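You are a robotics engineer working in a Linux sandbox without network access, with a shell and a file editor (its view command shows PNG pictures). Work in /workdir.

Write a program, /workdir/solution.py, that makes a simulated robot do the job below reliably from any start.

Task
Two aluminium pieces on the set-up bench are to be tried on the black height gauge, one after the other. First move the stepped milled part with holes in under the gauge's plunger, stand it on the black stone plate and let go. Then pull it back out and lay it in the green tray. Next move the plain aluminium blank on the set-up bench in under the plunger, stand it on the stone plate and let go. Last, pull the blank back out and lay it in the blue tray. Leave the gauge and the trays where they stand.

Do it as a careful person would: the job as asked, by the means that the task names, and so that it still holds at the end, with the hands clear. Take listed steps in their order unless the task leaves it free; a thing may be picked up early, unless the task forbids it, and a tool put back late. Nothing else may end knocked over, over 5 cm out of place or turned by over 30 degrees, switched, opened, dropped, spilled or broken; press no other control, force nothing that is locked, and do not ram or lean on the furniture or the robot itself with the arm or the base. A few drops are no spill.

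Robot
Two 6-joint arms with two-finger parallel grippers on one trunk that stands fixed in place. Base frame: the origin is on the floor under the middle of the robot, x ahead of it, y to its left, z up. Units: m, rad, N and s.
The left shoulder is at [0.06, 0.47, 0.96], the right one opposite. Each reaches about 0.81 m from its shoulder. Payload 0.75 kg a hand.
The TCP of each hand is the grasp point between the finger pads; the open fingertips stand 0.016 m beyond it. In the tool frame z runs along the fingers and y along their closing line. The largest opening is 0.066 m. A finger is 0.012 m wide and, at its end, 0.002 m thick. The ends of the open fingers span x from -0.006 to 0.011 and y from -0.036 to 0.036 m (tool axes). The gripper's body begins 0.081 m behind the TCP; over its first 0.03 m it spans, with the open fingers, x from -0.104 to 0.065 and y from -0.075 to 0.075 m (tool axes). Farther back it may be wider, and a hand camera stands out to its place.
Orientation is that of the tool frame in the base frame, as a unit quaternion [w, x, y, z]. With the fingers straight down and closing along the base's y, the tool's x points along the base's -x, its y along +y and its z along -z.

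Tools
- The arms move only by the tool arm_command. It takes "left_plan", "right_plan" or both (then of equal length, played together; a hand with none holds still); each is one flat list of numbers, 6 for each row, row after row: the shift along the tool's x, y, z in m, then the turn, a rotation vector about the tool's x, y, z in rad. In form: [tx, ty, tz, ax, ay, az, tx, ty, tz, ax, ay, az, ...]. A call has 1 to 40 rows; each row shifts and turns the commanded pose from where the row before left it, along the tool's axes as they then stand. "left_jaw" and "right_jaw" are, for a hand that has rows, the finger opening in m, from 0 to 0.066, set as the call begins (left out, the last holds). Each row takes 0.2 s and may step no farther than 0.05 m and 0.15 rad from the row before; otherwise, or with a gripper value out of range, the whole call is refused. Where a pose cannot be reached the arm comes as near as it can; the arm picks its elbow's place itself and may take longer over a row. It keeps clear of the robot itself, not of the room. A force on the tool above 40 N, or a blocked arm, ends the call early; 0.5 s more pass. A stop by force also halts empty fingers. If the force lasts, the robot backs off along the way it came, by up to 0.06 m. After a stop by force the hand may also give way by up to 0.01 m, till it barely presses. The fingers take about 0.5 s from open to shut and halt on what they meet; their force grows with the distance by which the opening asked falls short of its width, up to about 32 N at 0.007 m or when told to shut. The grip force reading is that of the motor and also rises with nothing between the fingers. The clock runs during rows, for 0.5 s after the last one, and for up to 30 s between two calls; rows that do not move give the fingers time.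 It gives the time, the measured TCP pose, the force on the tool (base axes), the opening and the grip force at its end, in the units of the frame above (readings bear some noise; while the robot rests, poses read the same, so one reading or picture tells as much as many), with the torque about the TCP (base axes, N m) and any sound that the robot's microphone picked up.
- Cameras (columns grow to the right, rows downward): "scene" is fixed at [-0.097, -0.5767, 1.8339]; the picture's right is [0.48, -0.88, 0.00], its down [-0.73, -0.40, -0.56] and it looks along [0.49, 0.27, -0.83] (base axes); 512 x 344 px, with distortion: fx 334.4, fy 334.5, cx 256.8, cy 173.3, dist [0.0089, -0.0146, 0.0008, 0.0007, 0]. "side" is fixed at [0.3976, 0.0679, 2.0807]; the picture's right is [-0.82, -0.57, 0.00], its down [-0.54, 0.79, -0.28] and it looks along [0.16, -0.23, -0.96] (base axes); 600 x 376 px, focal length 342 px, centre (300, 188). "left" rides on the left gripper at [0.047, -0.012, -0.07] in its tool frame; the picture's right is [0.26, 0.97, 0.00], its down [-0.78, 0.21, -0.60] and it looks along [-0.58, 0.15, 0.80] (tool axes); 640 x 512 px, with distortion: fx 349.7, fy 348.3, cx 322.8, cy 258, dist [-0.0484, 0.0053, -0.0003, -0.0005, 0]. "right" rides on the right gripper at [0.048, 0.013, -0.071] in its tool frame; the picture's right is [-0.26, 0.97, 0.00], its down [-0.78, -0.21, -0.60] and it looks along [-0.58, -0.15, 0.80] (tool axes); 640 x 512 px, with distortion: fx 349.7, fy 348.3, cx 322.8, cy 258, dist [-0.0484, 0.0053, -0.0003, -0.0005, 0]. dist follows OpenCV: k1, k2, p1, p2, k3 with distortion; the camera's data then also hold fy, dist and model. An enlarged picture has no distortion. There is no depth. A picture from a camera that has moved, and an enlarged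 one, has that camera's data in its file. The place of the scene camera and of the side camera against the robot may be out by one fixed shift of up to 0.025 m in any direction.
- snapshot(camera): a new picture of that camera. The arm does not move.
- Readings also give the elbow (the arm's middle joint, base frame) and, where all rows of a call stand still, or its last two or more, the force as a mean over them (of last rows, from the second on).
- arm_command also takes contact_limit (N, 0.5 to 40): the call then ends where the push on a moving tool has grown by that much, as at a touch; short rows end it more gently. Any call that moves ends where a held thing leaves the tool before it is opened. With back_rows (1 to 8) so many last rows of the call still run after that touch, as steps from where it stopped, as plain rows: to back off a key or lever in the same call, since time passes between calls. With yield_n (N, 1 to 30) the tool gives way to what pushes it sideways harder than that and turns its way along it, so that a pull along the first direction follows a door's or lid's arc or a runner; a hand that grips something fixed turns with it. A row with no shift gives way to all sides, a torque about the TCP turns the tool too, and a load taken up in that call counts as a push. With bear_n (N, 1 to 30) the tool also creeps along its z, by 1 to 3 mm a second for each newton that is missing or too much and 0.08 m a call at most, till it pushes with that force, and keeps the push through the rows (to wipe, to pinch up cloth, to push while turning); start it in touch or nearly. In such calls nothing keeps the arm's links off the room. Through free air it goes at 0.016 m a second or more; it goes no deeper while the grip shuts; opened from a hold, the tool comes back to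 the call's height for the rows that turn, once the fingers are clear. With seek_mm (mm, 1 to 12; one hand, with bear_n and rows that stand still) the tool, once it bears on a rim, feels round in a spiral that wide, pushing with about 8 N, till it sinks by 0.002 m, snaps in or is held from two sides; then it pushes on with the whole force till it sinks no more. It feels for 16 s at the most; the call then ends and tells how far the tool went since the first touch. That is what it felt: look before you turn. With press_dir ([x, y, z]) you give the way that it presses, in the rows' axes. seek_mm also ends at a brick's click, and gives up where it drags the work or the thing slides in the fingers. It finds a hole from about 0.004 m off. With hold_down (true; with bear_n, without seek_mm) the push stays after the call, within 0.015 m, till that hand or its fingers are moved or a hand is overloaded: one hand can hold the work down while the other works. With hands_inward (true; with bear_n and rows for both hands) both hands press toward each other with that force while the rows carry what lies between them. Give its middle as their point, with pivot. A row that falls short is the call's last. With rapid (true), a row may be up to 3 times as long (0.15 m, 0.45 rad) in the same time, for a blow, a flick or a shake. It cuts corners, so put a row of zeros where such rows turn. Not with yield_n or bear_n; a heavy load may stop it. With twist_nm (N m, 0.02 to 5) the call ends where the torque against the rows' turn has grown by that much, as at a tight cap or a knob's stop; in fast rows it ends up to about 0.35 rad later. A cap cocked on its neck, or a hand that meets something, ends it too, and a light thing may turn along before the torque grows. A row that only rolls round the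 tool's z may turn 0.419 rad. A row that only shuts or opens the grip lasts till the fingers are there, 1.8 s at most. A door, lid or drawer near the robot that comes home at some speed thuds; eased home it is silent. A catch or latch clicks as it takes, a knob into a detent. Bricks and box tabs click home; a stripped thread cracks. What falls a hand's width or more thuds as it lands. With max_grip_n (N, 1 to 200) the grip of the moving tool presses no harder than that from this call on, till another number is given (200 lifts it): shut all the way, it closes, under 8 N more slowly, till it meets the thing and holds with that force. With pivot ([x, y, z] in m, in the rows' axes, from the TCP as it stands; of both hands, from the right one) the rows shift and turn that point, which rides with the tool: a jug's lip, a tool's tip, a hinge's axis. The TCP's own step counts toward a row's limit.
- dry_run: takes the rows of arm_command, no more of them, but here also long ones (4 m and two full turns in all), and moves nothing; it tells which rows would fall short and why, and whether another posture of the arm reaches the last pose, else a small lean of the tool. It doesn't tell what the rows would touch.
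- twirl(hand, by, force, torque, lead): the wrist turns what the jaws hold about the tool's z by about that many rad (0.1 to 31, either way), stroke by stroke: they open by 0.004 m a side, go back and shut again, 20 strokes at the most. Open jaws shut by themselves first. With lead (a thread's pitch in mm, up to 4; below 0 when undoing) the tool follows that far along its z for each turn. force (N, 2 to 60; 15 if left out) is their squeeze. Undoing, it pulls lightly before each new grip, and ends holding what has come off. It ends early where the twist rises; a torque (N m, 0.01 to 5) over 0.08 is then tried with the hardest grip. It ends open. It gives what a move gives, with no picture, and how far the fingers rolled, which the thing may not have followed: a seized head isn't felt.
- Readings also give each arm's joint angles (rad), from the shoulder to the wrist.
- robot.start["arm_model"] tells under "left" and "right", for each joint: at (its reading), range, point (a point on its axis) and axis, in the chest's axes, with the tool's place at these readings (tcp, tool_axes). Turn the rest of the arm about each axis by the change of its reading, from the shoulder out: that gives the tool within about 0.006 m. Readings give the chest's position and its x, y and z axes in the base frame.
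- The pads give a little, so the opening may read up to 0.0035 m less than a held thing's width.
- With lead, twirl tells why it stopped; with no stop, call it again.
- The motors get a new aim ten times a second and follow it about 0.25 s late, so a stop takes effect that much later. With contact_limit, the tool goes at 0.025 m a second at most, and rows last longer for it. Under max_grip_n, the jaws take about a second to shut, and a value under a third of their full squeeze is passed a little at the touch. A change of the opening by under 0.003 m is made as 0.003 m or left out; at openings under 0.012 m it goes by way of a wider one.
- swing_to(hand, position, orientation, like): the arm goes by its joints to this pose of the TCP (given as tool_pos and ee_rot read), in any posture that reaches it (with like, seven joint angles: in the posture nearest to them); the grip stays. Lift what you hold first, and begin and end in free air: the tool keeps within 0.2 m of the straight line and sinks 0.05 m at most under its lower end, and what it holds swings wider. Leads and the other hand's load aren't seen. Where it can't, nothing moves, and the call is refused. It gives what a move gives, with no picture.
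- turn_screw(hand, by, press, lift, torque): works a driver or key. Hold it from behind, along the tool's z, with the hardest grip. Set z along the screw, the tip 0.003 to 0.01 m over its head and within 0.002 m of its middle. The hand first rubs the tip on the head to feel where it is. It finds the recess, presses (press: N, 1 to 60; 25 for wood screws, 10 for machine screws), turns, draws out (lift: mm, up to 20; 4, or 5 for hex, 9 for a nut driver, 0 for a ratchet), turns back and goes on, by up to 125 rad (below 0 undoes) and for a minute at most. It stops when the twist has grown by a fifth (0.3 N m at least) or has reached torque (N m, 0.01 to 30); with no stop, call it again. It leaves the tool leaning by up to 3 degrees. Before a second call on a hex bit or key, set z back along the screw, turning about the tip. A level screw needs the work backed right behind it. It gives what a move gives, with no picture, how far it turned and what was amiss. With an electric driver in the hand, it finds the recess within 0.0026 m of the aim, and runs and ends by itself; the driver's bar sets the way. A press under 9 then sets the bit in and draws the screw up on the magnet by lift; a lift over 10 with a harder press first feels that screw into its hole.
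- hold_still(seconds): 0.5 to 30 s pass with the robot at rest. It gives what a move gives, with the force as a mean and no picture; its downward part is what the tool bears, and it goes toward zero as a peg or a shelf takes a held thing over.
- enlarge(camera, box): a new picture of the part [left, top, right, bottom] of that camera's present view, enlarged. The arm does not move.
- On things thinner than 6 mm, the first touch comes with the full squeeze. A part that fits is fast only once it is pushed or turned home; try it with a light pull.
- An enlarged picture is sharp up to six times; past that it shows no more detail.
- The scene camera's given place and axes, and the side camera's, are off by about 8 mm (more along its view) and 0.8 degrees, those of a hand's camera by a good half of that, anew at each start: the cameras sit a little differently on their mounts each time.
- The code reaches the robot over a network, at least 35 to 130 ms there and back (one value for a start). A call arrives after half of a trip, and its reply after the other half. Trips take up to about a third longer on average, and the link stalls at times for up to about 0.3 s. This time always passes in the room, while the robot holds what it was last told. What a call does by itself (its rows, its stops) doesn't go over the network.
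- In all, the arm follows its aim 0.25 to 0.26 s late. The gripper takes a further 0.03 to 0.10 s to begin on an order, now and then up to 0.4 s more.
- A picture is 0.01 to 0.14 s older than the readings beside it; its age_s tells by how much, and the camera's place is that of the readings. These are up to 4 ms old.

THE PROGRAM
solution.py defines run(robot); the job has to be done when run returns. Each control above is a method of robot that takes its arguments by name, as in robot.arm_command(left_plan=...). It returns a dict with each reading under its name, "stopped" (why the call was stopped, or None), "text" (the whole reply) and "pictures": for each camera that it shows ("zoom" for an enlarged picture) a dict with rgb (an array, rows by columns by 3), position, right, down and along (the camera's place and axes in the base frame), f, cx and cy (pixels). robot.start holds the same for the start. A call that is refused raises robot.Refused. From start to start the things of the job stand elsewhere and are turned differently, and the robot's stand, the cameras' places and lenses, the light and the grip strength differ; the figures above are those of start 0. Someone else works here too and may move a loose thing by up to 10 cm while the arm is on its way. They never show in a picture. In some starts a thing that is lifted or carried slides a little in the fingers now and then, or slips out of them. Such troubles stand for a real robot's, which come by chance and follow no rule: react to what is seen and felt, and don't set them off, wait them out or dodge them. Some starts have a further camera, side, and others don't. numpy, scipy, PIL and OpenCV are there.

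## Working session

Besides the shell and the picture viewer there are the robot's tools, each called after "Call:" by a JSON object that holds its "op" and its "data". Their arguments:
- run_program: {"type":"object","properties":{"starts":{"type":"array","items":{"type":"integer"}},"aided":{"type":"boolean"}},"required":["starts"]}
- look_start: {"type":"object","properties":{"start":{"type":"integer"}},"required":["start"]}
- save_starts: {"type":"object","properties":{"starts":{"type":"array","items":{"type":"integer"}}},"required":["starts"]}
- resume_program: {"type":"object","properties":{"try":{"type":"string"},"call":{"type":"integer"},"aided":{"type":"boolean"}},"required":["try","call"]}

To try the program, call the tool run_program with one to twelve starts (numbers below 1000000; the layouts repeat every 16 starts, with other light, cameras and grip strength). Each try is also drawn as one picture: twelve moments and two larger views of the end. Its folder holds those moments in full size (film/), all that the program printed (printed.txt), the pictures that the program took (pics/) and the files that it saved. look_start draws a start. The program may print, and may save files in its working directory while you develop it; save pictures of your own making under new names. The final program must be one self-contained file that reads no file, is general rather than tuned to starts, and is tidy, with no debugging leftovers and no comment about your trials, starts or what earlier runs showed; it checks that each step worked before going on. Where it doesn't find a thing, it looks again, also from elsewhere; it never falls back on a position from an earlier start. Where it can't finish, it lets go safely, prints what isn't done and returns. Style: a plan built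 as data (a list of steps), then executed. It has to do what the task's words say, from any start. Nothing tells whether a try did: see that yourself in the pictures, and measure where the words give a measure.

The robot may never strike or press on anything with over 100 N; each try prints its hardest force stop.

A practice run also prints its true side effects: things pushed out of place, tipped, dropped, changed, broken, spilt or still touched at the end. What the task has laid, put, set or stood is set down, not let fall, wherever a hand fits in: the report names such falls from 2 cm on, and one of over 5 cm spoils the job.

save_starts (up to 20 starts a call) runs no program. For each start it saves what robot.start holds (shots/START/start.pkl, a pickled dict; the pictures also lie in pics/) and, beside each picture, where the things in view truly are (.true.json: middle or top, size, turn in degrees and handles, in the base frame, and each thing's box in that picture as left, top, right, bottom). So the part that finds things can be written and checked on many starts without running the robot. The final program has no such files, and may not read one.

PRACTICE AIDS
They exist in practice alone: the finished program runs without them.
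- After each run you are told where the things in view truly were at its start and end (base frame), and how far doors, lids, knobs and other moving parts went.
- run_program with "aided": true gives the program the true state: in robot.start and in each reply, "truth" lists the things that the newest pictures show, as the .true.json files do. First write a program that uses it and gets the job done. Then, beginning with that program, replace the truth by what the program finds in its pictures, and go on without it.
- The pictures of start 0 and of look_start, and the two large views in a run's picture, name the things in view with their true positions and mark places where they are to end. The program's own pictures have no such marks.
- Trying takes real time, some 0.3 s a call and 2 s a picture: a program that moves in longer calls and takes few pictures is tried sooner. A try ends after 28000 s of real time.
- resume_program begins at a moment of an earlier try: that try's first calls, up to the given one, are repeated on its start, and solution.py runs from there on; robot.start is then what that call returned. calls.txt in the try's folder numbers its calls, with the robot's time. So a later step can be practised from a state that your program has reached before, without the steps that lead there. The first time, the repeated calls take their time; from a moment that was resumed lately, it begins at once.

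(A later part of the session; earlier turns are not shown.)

```bash
cd /workdir && ls runs | tail -8 && ls runs/047_start55 | head && cat src/f_plan.py
```

```text
046_start39
046_start60
047_start102
047_start137
047_start22
047_start38
047_start55
047_start86
calls.pkl
calls.txt
cases.pkl
ev.txt
falls.pkl
film
film.png
pics
printed.txt
solution.py


# --------------------------------------------------------------------------
# Choosing grips and ways
# --------------------------------------------------------------------------

LEAST_ROOM = 0.003  # what a planned way has to leave between the hand and any obstacle
STAND_OFF = 0.075  # how far back along its fingers a hand begins an approach
LOOKOUT = 0.048  # how far back it takes its last look
HOOK_DEPTH = 0.016  # how far it comes down to hook a piece
LOW_RISE, HIGH_RISE = 0.024, 0.05  # how far the plunger is lifted for a piece to pass under it, and for fingers
SPREAD = 0.04  # how far from its middle a sliding piece bears on what is under it

# Manners of moving a piece. To fetch it is to slide it by whatever hold is to be had.
LIFT, SLIDE, FETCH, DRAG, PUSH = "lift", "slide", "fetch", "drag", "push"

# hold is the pose that the tool makes for, in the piece's frame, and width is the opening that it takes. way holds the
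# tool's poses from there on; with shut fingers, they too are in the piece's frame. goal is where the piece ends, and
# rise is how high the left hand holds the plunger meanwhile.
Motion = namedtuple("Motion", "cost arm manner hold width way goal rise", defaults=(np.inf, *[None] * 6, 0.0))


def clearance(points, poses, obstacles):
    """For each pose, how far the points that it carries stay from the obstacles and from the bench."""
    moved = apply(poses, points)
    return np.min([moved[..., 2] - BENCH] + [body.distance(moved) for body in obstacles], axis=0).min(-1)


def cramp(room, wanted=0.014):
    """A cost that grows as room gets scarce."""
    return np.where(room < LEAST_ROOM, np.inf, (np.maximum(wanted - room, 0) / 0.005) ** 2)


def least(things, costs, count):
    """At most that many of the things, those of least finite cost, and their costs."""
    best = np.argsort(costs)[:min(np.isfinite(costs).sum(), count)]
    return things[best], costs[best]


def cheapest(costs, surcharge):
    """The least total of a cost and its surcharge, and its index; surcharges are worked out only as needed."""
    order = least(np.arange(len(costs)), costs, 8000)[0]
    best = np.inf, 0
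    for first in range(0, len(order), 200):
        batch = order[first:first + 200]
        if costs[batch[0]] >= best[0]:
            break
        totals = costs[batch] + surcharge(batch)
        best = min(best, (totals.min(), batch[totals.argmin()]))
    return best


def pad_pose(point, heading, dip, roll=0.0):
    """The tool's pose that has the fingers touch at the point."""
    return tool_pose(point, heading, dip, roll) @ inverse(PAD)


def squared(hold):
    """A hold of a piece once the shutting fingers have turned the piece square to them."""
    pad = (hold @ PAD)[..., :3, 3]
    return upright(pad, -wrapped(bearing(hold[..., 1]), np.pi / 2)) @ shifted(hold, -pad)


def leaving_effort(arm, poses):
    """The effort of drawing the hand back along its fingers from the poses; its last part need not be exact."""
    return 0.3 * arm.effort(backed(poses, 0.025)) + 0.2 * arm.effort(backed(poses, STAND_OFF), least_bend=0.3)


def approach_effort(arm, poses, load=0.0):
    return arm.effort(poses, load) + leaving_effort(arm, poses)


def approach_room(arm, poses, obstacles):
    return np.min([clearance(arm.points, backed(poses, way), obstacles) for way in (0.0, 0.035, STAND_OFF)], axis=0)


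def passing_room(points, starts, ends, obstacles):
    """How far the points stay from the obstacles on each of the straight ways from the starts to the ends.

    The steps are too short for a finger to pass through the plunger unnoticed.
    """
    points, rooms = np.broadcast_to(points, (len(ends), *points.shape[-2:])), np.full(len(ends), np.inf)
    longest = np.linalg.norm(difference(ends, starts) * np.repeat([1.0, 0.08], 3), axis=1).max(initial=0.0)
    for share in np.linspace(1.0, 0.0, int(longest / 0.008) + 2):
        free = rooms >= LEAST_ROOM
        rooms[free] = np.minimum(rooms[free], clearance(points[free], partway(starts, ends, share)[free], obstacles))
    return rooms


def holds(arm, piece, pose, manner, obstacles):
    """The arm's best holds of a piece at that pose, and their costs.

    A piece that is only slid may be held off centre. To fetch it, the hand may also be far askew or upside down.
    """
    lifting, rough = manner == LIFT, manner == FETCH
    quarters = (0, 1, 2, 3) if piece.length < OPEN - 0.009 else (0, 2)
    dips = (20, 25, 30, 35, 40, 45, 50, 57, 65, 73, 81, 88) if lifting else span(16, 46, 2.5)
    skews, step, rolls = (span(-20, 20, 5), 0.003, (0.0, np.pi)) if rough else (span(-15, 15, 7.5), 0.0055, 0.0)
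    quarter, skew, dip, back, roll = combinations(quarters, skews, dips, span(0.0, 0.033, step), rolls)
    across = quarter % 2 == 1
    points = UP * (piece.height - 0.011) - back[:, None] * level(quarter * np.pi / 2)
    grips = pad_pose(points, quarter * np.pi / 2 + skew * DEGREE, dip * DEGREE, roll)
    costs = (skew / 9) ** 2 + across + (back / (0.007 if lifting else 0.022)) ** 2 + ((dip - 55) / 50) ** 2
    costs += approach_effort(arm, pose @ grips, piece.mass * lifting)
    depth, width = np.where(across, [[piece.width], [piece.length]], [[piece.length], [piece.width]]) / 2
    if rough:
        costs += 3 * roll + np.where(arm.rolling(pose @ grips, backed(pose @ grips, STAND_OFF)) < 2.0, 0.0, np.inf)
        costs[depth - back - width * np.tan(np.abs(skew) * DEGREE) < 0.003] = np.inf
        obstacles = [*obstacles, Body(piece.name, piece.solids, pose=pose)]
    else:
        costs += 10 * (skew != 0) * (manner == SLIDE and pose[2, 3] > BENCH + PLATE_TOP / 2)
        costs[(depth - back < 0.005) | (across & (skew != 0))] = np.inf
    grips, costs = least(grips, costs, 4000 if rough else 400)
    return least(grips, costs + cramp(approach_room(arm, pose @ grips, obstacles)), 90)


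def plan_motion(arm, piece, pose, routes, route_costs, manner, obstacles):
    """The arm's best Motion to bring a piece from pose along one of the routes, which are rows of its poses.

    A lifted piece may land a bit tilted.
    """
    lifting = manner == LIFT
    grips, grip_costs = holds(arm, piece, pose, manner, obstacles)
    routes = np.concatenate([routes, routes @ upright(np.zeros(3), np.pi)])
    tilts = np.array([0.0, -5.0, 5.0, -10.0, 10.0] if lifting else [0.0])
    tilted = squared(grips) @ (PAD @ frame(turn(LEFT, tilts * DEGREE)) @ inverse(PAD))[:, None]
    ways = routes[:, None, None] @ tilted[:, :, None]
    yawing = wrapped(bearing(routes[:, -1, :, 0]) - bearing(pose[:, 0]))
    first = arm.joints_for(pose @ grips)
    changes = arm.joints_for(ways) - first[:, None]
    rolling, raising = np.abs(changes[..., 3::2]).max((-1, -2)), np.maximum(-changes[..., -1, 1], 0) * lifting
    costs = np.tile(route_costs, 2)[:, None, None] + (tilts[:, None] / 7) ** 2 + grip_costs
    costs += arm.effort(ways, piece.mass * (lifting or routes.shape[1] > 1)).max(-1)
    costs += np.minimum(arm.overstrain(first, piece.mass) / 0.2, raising / 0.015) ** 2
    costs += (yawing[:, None, None] ** 2 + (rolling / 1.5) ** 4) * (0.2 if lifting else 2.0)
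    across = (np.abs(grips[:, 1, 1]) < 0.7).astype(int)
    costs[..., across == 1] += np.inf if routes.shape[1] > 1 else 0.0 if lifting else 6.0
    ways, widths = ways.reshape(-1, *routes.shape[1:]), (piece.width, piece.length)
    hands = np.array([hand_points(arm.side, width) for width in widths])
    skirt = piece.raised[piece.raised[:, 2] == piece.raised[:, 2].min()]

    def surcharge(batch):
        way, grip, shut = ways[batch], grips[batch % len(grips)], hands[across[batch % len(grips)]]
        rooms = [approach_room(arm, way[:, -1], obstacles), clearance(shut[:, None], way, obstacles).min(1)]
        if not lifting:
            rooms.append(passing_room(shut, pose @ grip, way[:, 0], obstacles))
            for share in (0.0, 0.35, 0.7):
                passing = partway(pose @ grip, way[:, 0], share) @ inverse(squared(grip))
                rooms.append(clearance(skirt, passing, obstacles) + 0.014 * (1 - share))
        return leaving_effort(arm, way[:, -1]) + cramp(np.min(rooms, axis=0))

    cost, best = cheapest(costs.ravel(), surcharge)
    if np.isinf(cost):
        return Motion()
    route, _, grip = np.unravel_index(best, costs.shape)
    return Motion(cost, arm, manner, grips[grip], widths[across[grip]], ways[best], routes[route, -1])


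def over_middle(piece, poses):
    """The tool's poses, moved on their level to above the middle of the piece."""
    return shifted(poses, (piece.place - poses[..., :3, 3]) * (1, 1, 0))


def pointing(tip, heading, dip, roll):
    """The tool's pose that has the shut fingers end at tip."""
    return tool_pose(tip, heading, dip, roll) @ inverse(FINGERTIP)


def hooks(arm, piece, obstacles):
    """The arm's best poses for hooking its shut fingers over the far edge of a piece's top, and their costs."""
    aside, swing, dip, roll = combinations(span(-0.012, 0.012, 0.006), span(-40, 40, 8), span(26, 61, 5),
                                           span(-165, 180, 15))
    heading = bearing(piece.place - arm.chain.shoulder) + swing * DEGREE - piece.yaw
    way, start = level(heading), aside[:, None] * level(heading + np.pi / 2) + UP * piece.height
    runs = ((piece.length / 2, piece.width / 2) - start[:, :2] * np.sign(way[:, :2])) / (np.abs(way[:, :2]) + 1e-9)
    squareness = np.abs(way[np.arange(len(way)), runs.argmin(1)])
    poses = pointing(np.zeros(3), heading, dip * DEGREE, roll * DEGREE)
    slope = apply(poses @ FINGERTIP, finger_edges(0.0, ((0, 3), (1, 4), (2, 5)), 1.0)[:, 3:6])[..., 2].min(1) / 0.058
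    poses = piece.pose @ shifted(poses, start + way * (runs.min(1, keepdims=True) + 0.012) - np.outer(0.012 * slope, UP))
    costs = (aside / 0.009) ** 2 + (roll / 100) ** 2 + ((slope - 0.6) / 0.2) ** 2 + (1 - squareness) / 0.08
    costs[(slope < 0.22) | (np.ptp(runs, axis=1) < 0.006)] = np.inf
    poses, costs = least(poses, costs + approach_effort(arm, poses), 3000)
    shut = hand_points(arm.side, 0.0)
    poses, costs = least(poses, costs + cramp(clearance(shut, poses, obstacles), 0.0), 500)
    above = shifted(poses, UP * HOOK_DEPTH)
    lookout, stand_off = (backed(over_middle(piece, above), way) for way in (LOOKOUT, STAND_OFF))
    rooms = [passing_room(arm.points, stand_off, lookout, [*obstacles, piece]),
             passing_room(shut, lookout, above, obstacles), passing_room(shut, above, poses, obstacles)]
    return least(poses, costs + cramp(np.min(rooms, axis=0)), 90)


def plan_drag(arm, piece, goals, goal_costs, obstacles):
    """The arm's best Motion to hook a piece and draw it back to one of the goals, without turning it."""
    starts, costs = hooks(arm, piece, obstacles)
    ends, shut = goals @ inverse(piece.pose) @ starts, hand_points(arm.side, 0.0)
    askew = wrapped(bearing(piece.place - goals[..., :3, 3]) - bearing(starts[..., 2]))
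    costs = goal_costs[:, None] + costs + arm.effort(ends) + np.where(np.abs(askew) < 0.8, (askew / 0.25) ** 2, np.inf)
    ends = ends.reshape(-1, 4, 4)

    def surcharge(batch):
        start, end = starts[batch % len(starts)], ends[batch]
        above = shifted(end, UP * HOOK_DEPTH)
        away = backed(above, STAND_OFF)
        rooms = [passing_room(shut, start, end, obstacles), passing_room(shut, above, away, obstacles)]
        return cramp(np.min([*rooms, clearance(arm.points, away, obstacles)], axis=0))

    cost, best = cheapest(costs.ravel(), surcharge)
    if np.isinf(cost):
        return Motion()
    goal, hook = divmod(best, len(starts))
    way = np.array([shifted(starts[hook], UP * HOOK_DEPTH), starts[hook], ends[best]])
    back = inverse(piece.pose)
    return Motion(cost, arm, DRAG, back @ over_middle(piece, way[0]), 0.0, back @ way, goals[goal, 0])


def pushing_starts(arm, piece, tip, obstacles):
    """The arm's best poses that have its shut fingers end at tip, beside the piece, and their costs."""
    swing, dip, roll = combinations(span(-45, 45, 9), span(20, 60, 8), span(-150, 180, 30))
    poses = pointing(tip, bearing(tip - arm.chain.shoulder) + swing * DEGREE, dip * DEGREE, roll * DEGREE)
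    poses, costs = least(poses, approach_effort(arm, poses) + (roll / 100) ** 2, len(poses))
    shut = hand_points(arm.side, 0.0)
    poses, costs = least(poses, costs + cramp(clearance(shut, poses, [*obstacles, piece]), 0.0), 100)
    lookout = backed(poses, LOOKOUT)
    rooms = [passing_room(arm.points, backed(poses, STAND_OFF), lookout, [*obstacles, piece]),
             passing_room(shut, lookout, poses, obstacles)]
    return least(poses, costs + cramp(np.min(rooms, axis=0)), 20)


def pushes(arm, piece, obstacles):
    """The Motions in which the arm's shut fingers push against a side of a piece, which turns as it slides."""
    slants, runs = combinations(span(-24, 24, 12) * DEGREE, (0.012, 0.024, 0.036))
    shut, half = hand_points(arm.side, 0.0), np.array([piece.length, piece.width, 0.0]) / 2
    for side, share in zip(*combinations(span(0, 270, 90) * DEGREE, span(-1, 1, 0.5))):
        outward = level(side)
        point = outward * half + share * np.cross(UP, outward) * (half - 0.008) + UP * (piece.height - 0.013)
        tip = apply(piece.pose, point + 0.011 * outward)
        starts, costs = pushing_starts(arm, piece, tip, obstacles)
        for slant, run in zip(slants, runs) if len(starts) else ():
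            yaw = run * np.cross(point, -level(side + slant))[2] / SPREAD ** 2
            goal = piece.pose @ upright(-run * level(side + slant + yaw / 2), yaw)
            touches, ends = (shifted(starts, apply(pose, point + 0.003 * outward) - tip) for pose in (piece.pose, goal))
            away = backed(ends, STAND_OFF)
            rooms = [passing_room(shut, touches, ends, obstacles), passing_room(shut, ends, away, obstacles),
                     clearance(arm.points, away, obstacles)]
            totals = costs + (slant / 0.3) ** 2 + arm.effort(ends) + cramp(np.min(rooms, axis=0))
            totals[distance_to(piece.solids, apply(inverse(goal) @ ends, shut)).min(1) < -0.004] = np.inf
            if np.isfinite(totals.min()):
                way = inverse(piece.pose) @ np.array([starts, touches, ends])[:, totals.argmin()]
                yield Motion(totals.min(), arm, PUSH, way[0], 0.0, way, goal)


def loose_holds(arm, piece, obstacles):
    """The arm's best holds of a fallen piece, across any two of its faces and from any side; their costs and widths."""
    grips, costs, widths = [], [], []
    for solid in np.unique([piece.solids[0], block(piece.width, piece.length, 0.0, piece.height)], axis=0):
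        for axis in np.flatnonzero((solid[3:6] > 0.01) & (2 * solid[3:6] < OPEN - 0.009)):
            steps, room = span(-0.015, 0.015, 0.005), np.maximum(solid[3:6] - 0.007, 0.0) * (np.arange(3) != axis)
            pads = np.column_stack(combinations(steps, steps, steps)) + piece.middle
            pads = np.unique(np.clip(pads, solid[:3] - room, solid[:3] + room), axis=0)
            square = np.roll(np.eye(3), axis - 1, axis=0)
            attitudes = np.array([square, square @ turn(UP, np.pi)])[:, None] @ turn(LEFT, span(0, 350, 10) * DEGREE)
            grips.append((frame(attitudes, pads[:, None, None]) @ inverse(PAD)).reshape(-1, 4, 4))
            levers = np.linalg.norm(np.delete(pads - piece.middle, axis, axis=1), axis=1)
            costs.append(np.repeat((levers * piece.mass / 0.0025) ** 2, 72))
            widths.append(np.full(72 * len(pads), 2 * solid[3 + axis]))
    grips, costs, widths = map(np.concatenate, (grips, costs, widths))
    poses = piece.pose @ grips
    costs += approach_effort(arm, poses, piece.mass) + np.where(poses[:, 2, 2] < -0.2, 0.0, np.inf)
    order, costs = least(np.arange(len(grips)), costs, 900)
    for width in np.unique(widths):
        alike = widths[order] == width
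        fingers = apply(grips[order[alike]], hand_points(arm.side, width + 0.008))
        costs[alike] += cramp(distance_to(piece.solids, fingers).min(1), 0.0)
    order, costs = least(order, costs + cramp(approach_room(arm, poses[order], obstacles)), 120)
    return grips[order], costs, widths[order]


def plan_righting(arm, piece, goals, goal_costs, obstacles):
    """The arm's best Motion to lift a fallen piece and turn it to one of the goals."""
    grips, grip_costs, widths = loose_holds(arm, piece, obstacles)
    ends = goals[:, None] @ grips
    costs = goal_costs[:, None] + grip_costs + arm.effort(ends, piece.mass)
    costs += (arm.rolling(piece.pose @ grips, ends) / 1.5) ** 2
    costs[ends[..., 2, 2] > -0.3] = np.inf
    ends = ends.reshape(-1, 4, 4)

    def surcharge(batch):
        start, end = piece.pose @ grips[batch % len(grips)], ends[batch]
        passing = [arm.effort(shifted(partway(start, end, share), UP * 0.07)) for share in span(0.0, 0.9, 0.1)]
        return np.max(passing, axis=0) + leaving_effort(arm, end) + cramp(approach_room(arm, end, obstacles))

    cost, best = cheapest(costs.ravel(), surcharge)
    if np.isinf(cost):
        return Motion()
    goal, grip = divmod(best, len(grips))
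    return Motion(cost, arm, LIFT, grips[grip], widths[grip], ends[best, None], goals[goal])


def best_of(motions):
    return min(motions, key=lambda motion: motion.cost, default=Motion())


def tipping_routes(piece, pose, goals, costs, gauge):
    """Routes from pose to the goals on which a piece lifts the plunger by itself, and their costs."""
    leans, beyond, lifts = np.transpose([(0, -15, 0), *piece.tipping, (0, 1000 * piece.width / 2, 0)])
    pivots = frame(position=-np.outer(np.sign(leans), LEFT) * piece.solids[0, 4])
    route, mirror = frame(turn(AHEAD, -leans * DEGREE)) @ pivots, np.diag([1.0, -1.0, 1.0, 1.0])
    route[:, 1, 3] += beyond / 1000 - apply(route, (0.0, piece.width / 2, piece.height))[:, 1]
    route[:, 2, 3] += lifts / 1000
    route[0, 0, 3] = -piece.length / 2 - 0.01
    routes = np.concatenate([goals @ route, goals @ mirror @ route @ mirror])
    firsts = routes[:, 0, :3, 3]
    lead_in = shifted(pose, np.array([0.3, 0.6])[:, None, None] * (firsts - pose[:3, 3]))
    room = clearance(piece.raised, lead_in, [gauge]).min(0)
    costs = np.tile(costs, 2) + cramp(room, 0.01) + (np.linalg.norm(firsts - pose[:3, 3], axis=1) / 0.05) ** 2
    return least(routes, costs, 60)


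def free_goals(piece, goals, costs, obstacles):
    """The best of the goals where the piece has room to stand, as routes of one pose, and their costs."""
    return least(goals[:, None], costs + cramp(clearance(piece.raised, goals, obstacles)), 300)


def carrying_way(arm, piece, hold, start, end, obstacles):
    """Joints from above start to above end that keep the hand and its piece low but clear; None if there are none.

    The way bows toward the robot to pass what is tall, and dips the hand to keep the wrist from straightening.
    Where the load is too much for the shoulder, the elbow does the lifting.
    """
    points = np.vstack([arm.points, hand_points(arm.side, piece.width), apply(inverse(hold), piece.points)])
    points, first = np.unique(points, axis=0), arm.joints_for(start)
    lifts, line = span(0.012, 0.08, 0.004), straight(start, end, 0.012)
    steps = np.arange(len(line))
    middle = np.sin(steps / steps[-1] * np.pi).clip(0) ** 0.6
    lean = min(first[1], arm.joints_for(end)[1]) if arm.overstrain(first, piece.mass) else -np.pi
    best = np.inf, None
    for extra, bow, dip in sorted((20 * bow + dip / 15, bow, dip) for bow in span(0, 0.1, 0.02) for dip in (0, 9, 18)):
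        if extra >= best[0]:
            break
        way = shifted(line @ frame(turn(LEFT, dip * DEGREE * middle)), -np.outer(middle, AHEAD * bow))
        joints = arm.chain.leant(arm.joints_for(shifted(way[:, None], np.outer(lifts, UP))), lean)
        poses = arm.pose_at(joints)
        room = np.minimum(clearance(points, poses, obstacles), 0.019)
        lowest = (room >= room.max(1, keepdims=True) - 0.002).argmax(1)
        chosen = steps, (lowest - 2 * (np.abs(steps[:, None] - steps) - 1).clip(0)).max(1)
        cost = extra + cramp(room[chosen].min(), 0.017) + 0.5 * arm.effort(poses[chosen], piece.mass).mean()
        if cost < best[0]:
            best = cost, joints[chosen]
    return best[1]


def drawn_back(arm, joints):
    """Joints that have the hand steeper, higher and nearer the shoulder."""
    pose = arm.pose_at(joints)
    position = pose[:3, 3] + UP * 0.06 - 0.08 * level(joints[0])
    heading = joints[0] + 0.6 * wrapped(bearing(pose[:, 1]) - np.pi / 2 - joints[0])
    return arm.joints_for(tool_pose(position, heading, 60 * DEGREE), least_bend=0.5)


def drawn_in(arm, joints):
    """Joints that have the hand nearer the shoulder, and no higher."""
    return arm.joints_for(shifted(arm.pose_at(joints), -0.08 * level(joints[0])))


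def resting(arm):
    return arm.chain.joints(tool_pose(arm.chain.shoulder + (0.3, 0.0, 0.15), 0.0, 75 * DEGREE))


def leg(arm, start, end):
    """Joints from start to end, with the hand going straight where the arm can do that smoothly."""
    joints = arm.joints_for(straight(arm.pose_at(start), arm.pose_at(end), 0.01))
    smooth = np.abs(np.diff(joints, axis=0)).max() < 0.25 and joints[:, 4].min() > arm.LOW[4]
    return joints if smooth else np.linspace(start, end, 30)


def travelling_way(arm, goal, obstacles):
    """Joints on a way to the goal for an empty hand, with as few detours as leave room enough."""
    leave, enter = drawn_back(arm, arm.joints), drawn_back(arm, goal)
    wanted = min(0.028, clearance(arm.points, arm.pose_at(np.array([arm.joints, goal])), obstacles).min() - 0.003)
    best = -np.inf, None
    for stops in ([], [leave], [enter], [leave, enter], [leave, drawn_back(arm, leave), drawn_back(arm, enter), enter],
                  [drawn_in(arm, arm.joints), drawn_in(arm, goal)], [leave, resting(arm), enter]):
        route = np.vstack([leg(arm, start, end) for start, end in zip([arm.joints, *stops], [*stops, goal])])
        room = clearance(arm.points, arm.pose_at(route), obstacles).min()
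        if room >= wanted:
            return route
        best = max(best, (room, route), key=lambda way: way[0])
    if best[0] < min(0.008, wanted - 0.002):
        raise Setback(f"there is no free way for the {arm.side} hand")
    return best[1]


def viewpoint(arm, point, distance, obstacles):
    """Joints from which the hand's camera has the point in plain view, about that far ahead of the fingers."""
    swing, dip, extra = combinations((0, -12, 12, -25, 25), span(35, 75, 5), span(0.0, 0.15, 0.025))
    poses = tool_pose(point, bearing(point - arm.chain.shoulder) + swing * DEGREE, dip * DEGREE)
    poses = poses @ frame(position=np.outer(distance + extra, (0.22, 0.0, -1.0)))
    costs = arm.effort(poses) + (swing / 25) ** 2 + ((dip - 60) / 15) ** 2 + extra / 0.04
    cost, best = cheapest(costs, lambda batch: cramp(clearance(arm.points, poses[batch], obstacles), 0.035))
    return arm.joints_for(poses[best]) if np.isfinite(cost) else None


def plunger_hold(arm, gauge, rise):
    """A pose that grips the plunger by its knob and from which it can be lifted by rise; None if there is none."""
    heading, dip = combinations(span(-60, 60, 4), span(2, 38, 4))
    poses = backed(pad_pose(gauge.place + UP * KNOB_HEIGHT, heading * DEGREE, dip * DEGREE), -0.002)
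    ends = np.array([poses, shifted(poses, UP * rise)])
    costs = approach_effort(arm, ends).mean(0) + (dip / 40) ** 2
    cost, best = cheapest(costs, lambda batch: cramp(approach_room(arm, ends[:, batch], [gauge]).min(0), 0.018))
    return poses[best] if np.isfinite(cost) else None
```

```bash
cd /workdir && cat src/g_job.py
```

```text
# --------------------------------------------------------------------------
# The job
# --------------------------------------------------------------------------

PLATE_YAWS = span(-67.5, 105, 7.5) * DEGREE
OFF_CENTRE = 0.017  # how far the middle of a piece may be from the plunger that tries it
TIPPING_COST = 15.0  # tipping a piece in under the plunger is for where the left hand cannot lift that
FETCHING_COST = 10.0  # lifting the plunger high is for a piece that has got behind it
NUDGING_COST = 30.0  # dragging or pushing a piece is for where no good grip reaches it
TILES = np.column_stack(combinations(WORK_MIDDLE[0], span(-0.8, 0.6, 0.2), BENCH))  # spots that a search looks at


class Job:
    """The steps of the job. Each says whether a look has shown it to be done."""

    def __init__(self, robot):
        self.gauge = Gauge()
        self.trays = blue, green = Tray("blue tray", 2), Tray("green tray", 1)
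        self.things = {thing.name: thing for thing in (blue, self.gauge, green, milled_part(), blank())}
        self.map = Map(list(self.things.values()))
        self.cameras = [FixedCamera(robot, name, self.map) for name in ("scene", "side")
                        if name in robot.start["pictures"]]
        self.arms = self.right, self.left = [Arm(robot, side, self.map) for side in ("right", "left")]
        self.acquainted = set()
        self.rise = 0.0  # how high the left hand holds the plunger

    # Steps

    def get_ready(self):
        """Swing each arm ahead by its waist alone, which takes it out of any doorway, and bring it to rest."""
        for arm in self.arms:
            for joints in (arm.joints * (0, 1, 1, 1, 1, 1), resting(arm)):
                arm.follow(joints[None], 0.04, learn=False)
            arm.anchor()
        return True

    def survey(self):
        pictures = {}
        for thing in self.things.values():
            if thing.pose is None:
                self.find(thing, pictures)
        return True

    def stand_on_plate(self, piece, tray):
        """Stand the piece before the plunger, turned so that it can be slid in and pulled out again."""
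        self.get_bearings(self.right)
        goals = self.plunger_goals(piece, tray)
        starts = self.gauge.pose @ upright((-0.05, -0.042, PLATE_TOP), PLATE_YAWS)
        costs = np.minimum([self.helped_slide(piece, start, goals, LOW_RISE).cost for start in starts], 60.0)
        if costs.min() > TIPPING_COST:
            costs = np.minimum(costs, [self.tipped_entry(piece, start, goals).cost for start in starts])
        self.carry(piece, lambda: self.plate_goals(piece, self.right, costs))
        return self.stands_on(piece, self.gauge)

    def slide_under(self, piece, tray):
        """Slide the piece in while the left hand holds the plunger up; where that cannot be done, tip it in.

        If it ends far off centre, it is slid once more, with the plunger riding on it.
        """
        def entry():
            goals = self.plunger_goals(piece, tray)
            helped = self.helped_slide(piece, piece.pose, goals, LOW_RISE)
            return best_of([helped, self.tipped_entry(piece, piece.pose, goals)])

        def centring():
            if not self.bears_plunger(piece):
                return Motion()
            goals, costs = self.plunger_goals(piece, tray)
            central = self.gauge.offset(goals[:, 0]) < OFF_CENTRE / 2
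            motion = self.best_motion(piece, piece.pose, (goals[central], costs[central]), SLIDE)
            return motion if motion.cost < 25 else Motion()

        arm = self.right
        if not (self.is_under_plunger(piece) or centring().arm):
            if not (self.stands_on(piece, self.gauge) and entry().cost < 45 or self.stand_on_plate(piece, tray)):
                return False
            arm = self.move(piece, entry).arm or arm
        self.look_at(arm, piece)
        if (self.gauge.offset(piece.pose) > OFF_CENTRE or not self.is_under_plunger(piece)) and centring().arm:
            self.look_at(self.move(piece, centring).arm or arm, piece)
        return self.is_under_plunger(piece)

    def pull_out(self, piece, tray):
        """Slide the piece out, if possible toward the arm that is to carry it on."""
        def plan():
            for user in (carrier, self.other(carrier)):
                goals = self.unblocked(piece, *self.plate_goals(piece, user))
                motion = self.best_motion(piece, piece.pose, goals, SLIDE)
                if motion.cost < 25:
                    return motion
            return best_of(self.detours(piece))

        arm = carrier = self.carrier(tray)
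        if not self.is_clear_of_plunger(piece):
            arm = self.move(piece, plan).arm or arm
        self.look_at(arm, piece)
        return self.is_clear_of_plunger(piece)

    def lay(self, piece, tray):
        """Carry the piece to the tray; from where no one arm can do that, by way of the plate."""
        if not (self.is_clear_of_plunger(piece) or self.pull_out(piece, tray)):
            return False
        self.look_at(self.carrier(tray), tray, 0.22)
        direct = self.best_motion(piece, piece.pose, self.tray_goals(piece, tray))
        if direct.arm is None and not self.stands_on(piece, self.gauge):
            self.carry(piece, lambda: self.plate_goals(piece, self.carrier(tray)))
        self.carry(piece, lambda: self.tray_goals(piece, tray))
        self.look_at(self.carrier(tray), tray, 0.22)
        return self.stands_on(piece, tray)

    def stand_clear(self):
        for arm in self.arms:
            self.rest(arm)
        return True

    # Where the pieces are, and where they may go

    @staticmethod
    def stands_on(piece, stand):
        if isinstance(stand, Tray):
            return stand.margin(apply(piece.pose, piece.points)).min() > 0.0
        return stand.margin(piece.place) > 0.004

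    def bears_plunger(self, piece):
        return piece.gap_to(self.gauge.place, piece.pose) < 0.0

    def is_under_plunger(self, piece):
        return piece.gap_to(self.gauge.place, piece.pose) < -0.005

    def is_clear_of_plunger(self, piece):
        return piece.gap_to(self.gauge.place, piece.pose) > 0.008

    def nearest_arm(self, body):
        return min(self.arms, key=lambda arm: arm.distance(body.place))

    def other(self, arm):
        return self.left if arm is self.right else self.right

    def carrier(self, tray):
        """The arm that takes a piece from the gauge to the tray."""
        return self.nearest_arm(tray if self.left.distance(self.gauge.place) < 0.8 else self.gauge)

    def plunger_goals(self, piece, tray):
        """Poses of the piece under the plunger, best if central and if it is easy to pull out again."""
        yaw, short = combinations(span(-60, 85, 5) * DEGREE, span(0.0, piece.length / 2 - 0.012, 0.006))
        goals = self.gauge.pose @ upright(UP * PLATE_TOP - short[:, None] * level(yaw), yaw)
        pulls = [holds(self.carrier(tray), piece, goal, SLIDE, [self.gauge])[1].min(initial=np.inf) for goal in goals]
        return least(goals[:, None], pulls + (short / 0.01) ** 2, len(goals))

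    def plate_goals(self, piece, arm, yaw_costs=np.zeros(len(PLATE_YAWS))):
        """Poses on the plate that are clear of the plunger, toward the arm's side."""
        x, y, turns = combinations(span(-0.06, -0.02, 0.008), span(-0.05, 0.06, 0.008), range(len(PLATE_YAWS)))
        goals = self.gauge.pose @ upright(np.c_[x, y, np.full(len(x), PLATE_TOP)], PLATE_YAWS[turns])
        places = goals[:, :3, 3]
        beyond = arm.distance(places) - min(arm.distance(self.gauge.place) - 0.06, 0.71)
        costs = (np.maximum(0.028 - self.gauge.margin(places), 0) / 0.009) ** 2 + (beyond / 0.02) ** 2
        return free_goals(piece, goals, costs + yaw_costs[turns], self.map.placed(but=piece))

    def tray_goals(self, piece, tray):
        x, y, yaws = combinations(span(-0.075, 0.075, 0.025), span(-0.066, 0.066, 0.022), span(0, 165, 15) * DEGREE)
        goals = tray.pose @ upright(np.c_[x, y, np.full(len(x), TRAY_FLOOR)], yaws)
        return free_goals(piece, goals, (x ** 2 + y ** 2) / 0.05 ** 2, self.map.placed(but=piece))

    def handy_goals(self, piece, arm, turns):
        """Poses close to the piece's, on its level, that point better at the arm or are at an easier distance."""
        def awkwardness(poses):
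            swing = wrapped(bearing(poses[..., 0]) - bearing(poses[..., :3, 3] - arm.chain.shoulder), np.pi)
            return (swing / 0.44) ** 2 + ((arm.distance(poses[..., :3, 3]) - 0.63 + 0.04 * np.abs(swing)) / 0.04) ** 2

        x, y, yaws = combinations(span(-0.08, 0.08, 0.02), span(-0.08, 0.08, 0.02), turns)
        goals = piece.pose @ upright(np.c_[x, y, np.zeros(len(x))], yaws)
        costs = awkwardness(goals) + (x ** 2 + y ** 2) / 0.08 ** 2
        return self.nearby_goals(piece, goals, np.where(costs < awkwardness(piece.pose) - 0.3, costs, np.inf))

    def nearby_goals(self, piece, goals, costs):
        """Those of the goals on the piece's level where it stands firmly and to which it can slide."""
        places = goals[:, :3, 3]
        usable = self.map.is_level(places, 0.018) & (self.map.floor(places) == self.map.floor(piece.place))
        goals = free_goals(piece, goals, np.where(usable, costs, np.inf), self.map.placed(but=piece))
        return self.unblocked(piece, *goals)

    def unblocked(self, piece, routes, costs):
        """Those of the goals that the piece can get to without meeting a plunger that hangs beside it."""
        if self.bears_plunger(piece) or len(routes) == 0:
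            return routes, costs
        changes = difference(routes[:, 0], piece.pose)
        changes[:, 5] = wrapped(changes[:, 5], np.pi)
        gaps = [piece.gap_to(self.gauge.place, nudged(piece.pose, share * changes)) for share in span(0.0, 1.0, 0.05)]
        room = np.min(gaps, axis=0) - min(gaps[0][0] - 0.004, 0.004)
        return least(routes, costs + cramp(room, 0.008), len(routes))

    def righting_goals(self, piece):
        """Poses in the nearest tray, tipped on an edge: best those from which the piece comes to stand."""
        tray = min(self.trays, key=lambda tray: np.linalg.norm(tray.place - piece.place))
        angles = np.outer((1, -1), (0, 15, 30, 42, 90, 105, 138, 150, 165, 180)).ravel() * DEGREE
        attitudes = frame(np.vstack([turn(AHEAD, angles), turn(LEFT, angles)])) @ frame(position=-piece.middle)
        attitudes = shifted(attitudes, -np.outer(apply(attitudes, piece.points)[..., 2].min(1), UP))
        x, y, yaws = combinations((-0.045, 0.0, 0.045), (-0.04, 0.04), span(0, 165, 15) * DEGREE)
        spots = tray.pose @ upright(np.c_[x, y, np.full(len(x), TRAY_FLOOR)], yaws)
        goals = (spots[:, None] @ attitudes).reshape(-1, 4, 4)
        goals = np.concatenate([goals, goals @ upright(np.zeros(3), np.pi)])
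        leans = piece.lean(goals) / DEGREE
        others = [body for body in self.map.placed(but=piece) if body is not tray]
        costs = np.where(leans < 45, (leans / 20) ** 2, 40 + leans / 5)
        return goals, costs + cramp(clearance(piece.points, shifted(goals, UP * 0.03), others), 0.03)

    def helped_slide(self, piece, pose, goals, rise, manner=SLIDE):
        """The right hand's best Motion on the plate while the left hand holds the plunger up by rise."""
        hold = self.left.pose if self.left.held else plunger_hold(self.left, self.gauge, rise)
        if hold is None or self.gauge.margin(pose[:3, 3]) < 0.0:
            return Motion()
        obstacles = [self.gauge.lifted(rise), hand_body("left", KNOB_WIDTH, hold)]
        return plan_motion(self.right, piece, pose, *goals, manner, obstacles)._replace(rise=rise)

    def tipped_entry(self, piece, pose, goals):
        """The best Motion in under the plunger for one hand alone."""
        routes, costs = tipping_routes(piece, pose, *goals, self.gauge)
        others = self.map.placed(but=piece)
        return plan_motion(self.nearest_arm(self.gauge), piece, pose, routes, costs + TIPPING_COST, SLIDE, others)

    def best_motion(self, piece, pose, goals, manner=LIFT):
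        """The best Motion of either arm from pose to one of the goals. A lifted piece has to have a free way."""
        others = self.map.placed(but=piece)
        motions = [plan_motion(arm, piece, pose, *goals, manner, others) for arm in self.arms]
        for motion in sorted(motions, key=lambda motion: motion.cost):
            if motion.manner != LIFT or carrying_way(motion.arm, piece, squared(motion.hold), pose @ motion.hold,
                                                     motion.way[-1], others) is not None:
                return motion
        return Motion()

    def can_slide(self, piece):
        """Whether the piece is in no tray, which would go along."""
        return not any(self.stands_on(piece, tray) for tray in self.trays)

    def regrips(self, piece):
        """Motions in which a hand grips a piece and makes it handier for one arm or the other."""
        motions = [self.recall(piece, SLIDE)]
        for user in (arm for arm in self.arms if arm.distance(piece.place) < 0.92):
            goals = self.handy_goals(piece, user, span(-90, 75, 15) * DEGREE)
            motions.append(self.best_motion(piece, piece.pose, goals))
            if self.can_slide(piece):
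                motions.append(self.best_motion(piece, piece.pose, goals, SLIDE))
        return [motion for motion in motions if motion.arm]

    def recall(self, piece, manner):
        """The Motion that brings a piece back to the front of the plate while the plunger is held high."""
        goals, costs = self.plate_goals(piece, self.right)
        return self.helped_slide(piece, piece.pose, (goals, costs + FETCHING_COST), HIGH_RISE, manner)

    def fetches(self, piece):
        """Motions that slide a piece toward the robot, the farther the better, by whatever hold is to be had."""
        x, y, yaws = combinations(span(-0.06, -0.01, 0.01), span(-0.04, 0.04, 0.01), span(-30, 30, 15) * DEGREE)
        goals = upright(piece.place + np.c_[x, y, np.zeros(len(x))], piece.yaw + yaws)
        goals = self.nearby_goals(piece, goals, (x + 0.06) / 0.003 + (y / 0.03) ** 2 + (yaws / 0.4) ** 2)
        motions = self.recall(piece, FETCH), self.best_motion(piece, piece.pose, goals, FETCH)
        return [motion for motion in motions if motion.cost < 60]

    def nudges(self, piece):
        """The best Motion of shut fingers to draw a piece nearer, and to push it round to where it can be gripped.

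        A push is the better, the less it matters if the piece falls short or goes wide.
        """
        def grip_cost(pose):
            return min(holds(arm, piece, pose, SLIDE, others)[1].min(initial=NUDGING_COST) for arm in self.arms)

        def leads_on(motion):
            with piece.supposed_at(motion.goal):
                return self.regrips(piece)

        others, options = self.map.placed(but=piece), []
        drag = best_of(plan_drag(arm, piece, *self.handy_goals(piece, user, 0.0), others)
< truncated lines 274-357 >
... piece.fallen = False

    def hand_view(self, arm):
        view = arm.view()
        view.screens = {hand: hand.pose for hand in self.busy_hands(arm)}
        return view

    def glance(self, arm):
        """Where a hand has brought a piece near the gauge, let the gauge show where that hand is."""
        if self.gauge.margin(arm.pose[:3, 3]) > -0.04:
            fit = self.map.fit(self.hand_view(arm), {self.gauge: self.gauge.pose})
            if fit.overall - fit.strain > SURE:
                self.map.learn(fit)

    def look_at(self, arm, body, distance=0.14):
        """Have the arm's camera see a body: close up, then from farther off, then where a search finds it."""
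        self.get_bearings(arm)
        if isinstance(body, Piece):
            self.map.loosen(body, body.doubt(0.004, 0.03), keep=1.0)
        for attempt in range(6):
            if attempt == 2 and isinstance(body, Piece):
                self.find_fallen(body)
                if body.is_tilted:
                    raise Setback(f"the {body.name} has fallen over")
            elif attempt in (2, 4):
                self.find(body)
            point = body.place + UP * (PLUNGER_TIP if body is self.gauge else 0.02)
            joints = viewpoint(arm, point, distance + 0.07 * (attempt % 2), self.obstacles(arm))
            if joints is None:
                raise Setback(f"the {body.name} is out of the {arm.side} hand's sight")
            self.travel(arm, joints)
            if self.map.sight(self.hand_view(arm), body, 0.12):
                return
        raise Setback(f"the {body.name} is not where it seemed to be")

    def get_bearings(self, arm):
        """Before an arm first goes near anything, it looks at the gauge to learn how far its readings are off."""
        if arm not in self.acquainted:
            self.acquainted.add(arm)
            self.look_at(arm, self.gauge, 0.25)
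            self.look_at(arm, self.gauge, 0.16)

    # Moving

    def busy_hands(self, arm):
        """The other hand, if it holds something; else it is at rest."""
        return [hand_body(other.side, other.gap, other.pose) for other in self.arms if other is not arm and other.held]

    def obstacles(self, arm):
        """What an empty hand has to keep clear of."""
        return [self.gauge.lifted(self.rise) if body is self.gauge and self.rise else body
                for body in self.map.placed()] + self.busy_hands(arm)

    def rest(self, arm):
        if not arm.held and np.abs(arm.joints - resting(arm)).max() > 0.2:
            arm.follow(travelling_way(arm, resting(arm), self.obstacles(arm)), 0.04, learn=False)

    def travel(self, arm, joints):
        self.rest(self.other(arm))
        arm.follow(travelling_way(arm, joints, self.obstacles(arm)), 0.04, learn=False)

    def come_near(self, arm, pose, body, looks=0):
        """Bring the hand just short of a pose at the body, and say whether the body shows there, unmoved.

        The more looks from farther off have found it there, the less clearly it has to show.
        """
        before = body.pose
        self.travel(arm, arm.joints_for(backed(pose, STAND_OFF)))
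        arm.reach(backed(pose, LOOKOUT), 0.004)
        seen = self.map.sight(self.hand_view(arm), body, 0.05, SEEN - 0.06 * looks)
        if seen and separation(body.pose, before) < 0.008:
            return True
        self.look_at(arm, body)
        return False

    @staticmethod
    def close_on(arm, pose, body, width, force):
        """Go in to the pose and shut the fingers; their opening has to show the width of the body."""
        arm.reach(backed(pose, 0.035), 0.002)
        arm.reach(pose)
        hold = inverse(body.pose) @ arm.pose
        arm.held = Held(body, squared(hold) if isinstance(body, Piece) and not body.is_tilted else hold, width)
        arm.jaw(0.0, force)
        if abs(arm.gap - width) > 0.0065:
            raise Setback(f"the {arm.side} hand has not got the {body.name}")

    def move(self, piece, plan):
        """Look at the piece, grip it, carry out the Motion that plan() gives then, let go, and return that Motion."""
        motion = plan()
        self.hold_plunger(motion.rise)
        self.look_at(motion.arm or self.nearest_arm(piece), piece)
        for looks in range(4):
            motion = plan()
            self.hold_plunger(motion.rise)
            if motion.arm is None:
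                return motion
            arm = motion.arm
            if not self.come_near(arm, piece.pose @ motion.hold, piece, looks):
                continue
            if motion.manner in (DRAG, PUSH):
                self.nudge(arm, piece, motion)
            else:
                self.close_on(arm, piece.pose @ motion.hold, piece, motion.width, 200.0)
                (self.lift_over if motion.manner == LIFT else self.slide)(arm, motion.way)
                self.set_down(arm)
            self.hold_plunger(0.0)
            return motion
        raise Setback(f"the {piece.name} does not keep its place")

    def slide(self, arm, way):
        """Slide the held piece along the way, with an early glance at the gauge. A stretched arm leans on it."""
        piece = arm.held.body
        way = [partway(arm.pose, way[0], 0.5), way[0]] if len(way) == 1 else way
        for i, pose in enumerate(way, 1):
            lifted = apply(pose @ inverse(arm.held.hold), piece.points)[:, 2].min() > piece.place[2] + 0.004
            stretched = min(arm.joints[2], arm.joints_for(pose)[2]) < 0.8
            arm.bias *= lifted == (arm.load > 0)
            arm.load = piece.mass if lifted else -0.3 if stretched else -0.1
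            arm.line(pose, 0.008, learn=False)
            if i == 1:
                self.glance(arm)
            goal = pose if lifted else shifted(pose, UP * (arm.pose - pose)[2, 3])
            arm.settle(goal, 0.002, 3 if i == len(way) else 1)

    def lift_over(self, arm, way):
        """Lift the held piece and bring it to just above the end of the way."""
        piece = arm.held.body
        route = carrying_way(arm, piece, arm.held.hold, arm.pose, way[-1], self.map.placed(but=piece))
        if route is None:
            raise Setback(f"there is no free way for the {piece.name}")
        arm.load = piece.mass
        arm.reach(arm.pose_at(route[0]), 0.003)
        for part in np.array_split(route[1:], len(route) // 7 + 1):
            arm.follow(part, 0.016)
        self.glance(arm)
        arm.reach(shifted(way[-1], UP * 0.006), 0.0025)

    def nudge(self, arm, piece, motion):
        """Take shut fingers along the way of the Motion, bearing down if they drag, and take the hand off."""
        way, dragging = piece.pose @ motion.way, motion.manner == DRAG
        arm.jaw(0.0, 10.0)
        try:
            arm.reach(way[0], 0.003)
            arm.load = -0.9 * dragging
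            for pose in way[1:]:
                arm.line(pose, 0.006, learn=False)
            piece.pose = motion.goal
        finally:
            self.map.loosen(piece, piece.doubt(0.01, 0.3), keep=1.0)
            arm.load = 0.0
            if dragging:
                arm.line(shifted(arm.pose, UP * HOOK_DEPTH), 0.006, learn=False)
            arm.line(backed(arm.pose, STAND_OFF))
            arm.jaw(OPEN)

    def carry(self, piece, goals):
        """Carry the piece to one of goals(); where that is hard or cannot be done, first to a handier pose."""
        def plan():
            nonlocal direct
            wanted = goals()
            direct = self.best_motion(piece, piece.pose, wanted)
            if direct.cost < wanted[1].min(initial=np.inf) + 6:
                return direct
            options = [(motion.cost + min(self.best_motion(piece, motion.goal, wanted).cost, 100) + 3 * moves, motion)
                       for motion in self.detours(piece)]
            return min([(direct.cost, direct), *options], key=lambda option: option[0])[1]

        direct = None
        for moves in range(5):
            motion = self.move(piece, plan)
            if motion.arm is None:
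                break
            self.look_at(motion.arm, piece)
            if motion is direct:
                return
        raise Setback(f"the {piece.name} lies where no hand can carry it from")

    def note_place(self, arm, doubt):
        """Put the held piece on the map, upright on what is under it, and say how high above that it is."""
        piece = arm.held.body
        pose = arm.pose @ inverse(arm.held.hold)
        middle = apply(pose, piece.middle)
        piece.fallen |= piece.is_tilted
        piece.pose = upright(np.r_[middle[:2], self.map.floor(middle)], bearing(pose[:, 0]))
        self.map.loosen(piece, piece.doubt(doubt, 14 * doubt), keep=1.0)
        return (apply(pose, piece.points)[:, 2].min() if piece.fallen else pose[2, 3]) - piece.place[2]

    def set_down(self, arm):
        """Lower the held piece onto what is under it, let go, and draw the hand back."""
        arm.line(shifted(arm.pose, -UP * (self.note_place(arm, 0.006) + 0.004)), 0.006, learn=False)
        self.release(arm)

    def put_by(self, arm):
        """Bring the held piece, upright, over the nearest level spot that has room for it, and set it down."""
        piece, steps = arm.held.body, span(-0.08, 0.08, 0.01)
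        height = max(self.note_place(arm, 0.0), 0.0) + piece.place[2]
        places = piece.place + np.column_stack(combinations(steps, steps, 0.0))
        costs = np.linalg.norm(places - piece.place, axis=1) / 0.003
        places[:, 2] = self.map.floor(places)
        costs[~self.map.is_level(places, 0.012) | (places[:, 2] > height)] = np.inf
        goals = free_goals(piece, upright(places, piece.yaw), costs, self.map.placed(but=piece))[0]
        if len(goals) and not piece.fallen:
            arm.line(shifted(goals[0, 0], UP * (height - goals[0, 0, 2, 3])) @ arm.held.hold, 0.008)
        self.set_down(arm)

    @staticmethod
    def release(arm):
        """Stop bearing down, so that the hand does not sag; then open it and draw it back."""
        pose, arm.load, arm.bias = arm.pose, 0.0, np.zeros((2, 6))
        with suppress(Setback):
            arm.follow(arm.joints[None], 0.01, learn=False)
        arm.jaw(OPEN)
        arm.held = None
        arm.line(backed(pose, 0.03), 0.01)
        arm.line(backed(pose, STAND_OFF))

    def hold_plunger(self, rise):
        """Have the left hand hold the plunger up by rise, or, if that is zero, not at all."""
        if rise != self.rise:
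            self.let_go()
            if rise:
                self.lift_plunger(rise)

    def lift_plunger(self, rise):
        """Have the left hand take the plunger by its knob and lift it."""
        arm, gauge = self.left, self.gauge
        self.look_at(arm, gauge, 0.16)
        for looks in range(3):
            hold = plunger_hold(arm, gauge, rise)
            if hold is None:
                raise Setback("the plunger is out of the left hand's reach")
            grip = inverse(gauge.pose) @ hold
            if self.come_near(arm, hold, gauge, looks):
                self.close_on(arm, gauge.pose @ grip, gauge, KNOB_WIDTH, 14.0)
                arm.line(shifted(arm.pose, UP * rise), 0.006)
                arm.settle(shifted(gauge.pose @ arm.held.hold, UP * rise), 0.003)
                self.rise = rise
                return
        raise Setback("the gauge does not show clearly")

    def lower_plunger(self):
        """Ease the plunger down till it all but rests, on a piece if one is under it, and let go."""
        arm = self.left
        tops = [PLATE_TOP + body.height for body in self.map.placed()
                if isinstance(body, Piece) and self.bears_plunger(body)]
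        rise = max(tops + [PLUNGER_TIP]) - PLUNGER_TIP + 0.003
        arm.line(shifted(self.gauge.pose @ arm.held.hold, UP * rise), 0.005, learn=False)
        self.rise = 0.0
        self.release(arm)

    def let_go(self):
        """Set down whatever the hands still hold."""
        for arm in self.arms:
            if arm.held and arm.held.body is self.gauge:
                self.lower_plunger()
            elif arm.held and abs(arm.gap - arm.held.width) < 0.0065:
                self.put_by(arm)
            elif arm.held:
                self.note_place(arm, 0.02)
                arm.held.body.fallen = True
                self.release(arm)
        return True

    def set_right(self, piece):
        """Find where a fallen piece has come to rest; unless it stands, turn it upright, if need be in stages."""
        def plan():
            goals = self.righting_goals(piece)
            return best_of(plan_righting(arm, piece, *goals, self.map.placed(but=piece)) for arm in self.arms)

        for _ in range(4):
            if piece.fallen:
                self.find_fallen(piece)
            if not piece.is_tilted:
                return True
            if self.move(piece, plan).arm is None:
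                raise Setback(f"there is no way to grip the fallen {piece.name}")
        return False

    def recover(self):
        """Put in order what a setback has left behind."""
        return self.let_go() and all(self.set_right(body) for body in self.map.placed() if isinstance(body, Piece))


Step = namedtuple("Step", "words action things")

PLAN = [
    Step("bring the arms to rest", Job.get_ready, ()),
    Step("find the gauge, the trays and the pieces", Job.survey, ()),
    Step("stand the milled part on the stone plate", Job.stand_on_plate, ("milled part", "green tray")),
    Step("move the milled part in under the plunger and let go", Job.slide_under, ("milled part", "green tray")),
    Step("pull the milled part back out", Job.pull_out, ("milled part", "green tray")),
    Step("lay the milled part in the green tray", Job.lay, ("milled part", "green tray")),
    Step("stand the blank on the stone plate", Job.stand_on_plate, ("blank", "blue tray")),
    Step("move the blank in under the plunger and let go", Job.slide_under, ("blank", "blue tray")),
    Step("pull the blank back out", Job.pull_out, ("blank", "blue tray")),
    Step("lay the blank in the blue tray", Job.lay, ("blank", "blue tray")),
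    Step("take the hands clear", Job.stand_clear, ()),
]
TRIES = 8


def attempt(action, *arguments):
    """Run an action, and say whether it worked."""
    try:
        return action(*arguments)
    except Setback as setback:
        print("Setback:", setback)
        return False


def run(robot):
    """Carry out the plan. Where a step keeps failing, let go, take the hands clear and say what is not done."""
    job = Job(robot)
    for number, step in enumerate(PLAN):
        things = [job.things[name] for name in step.things]
        if any(attempt(job.recover) and attempt(step.action, job, *things) for _ in range(TRIES)):
            print("Done:", step.words)
        else:
            any(attempt(job.let_go) for _ in range(TRIES))
            attempt(job.stand_clear)
            print("Not done:", "; ".join(left.words for left in PLAN[number:-1]))
            return
```

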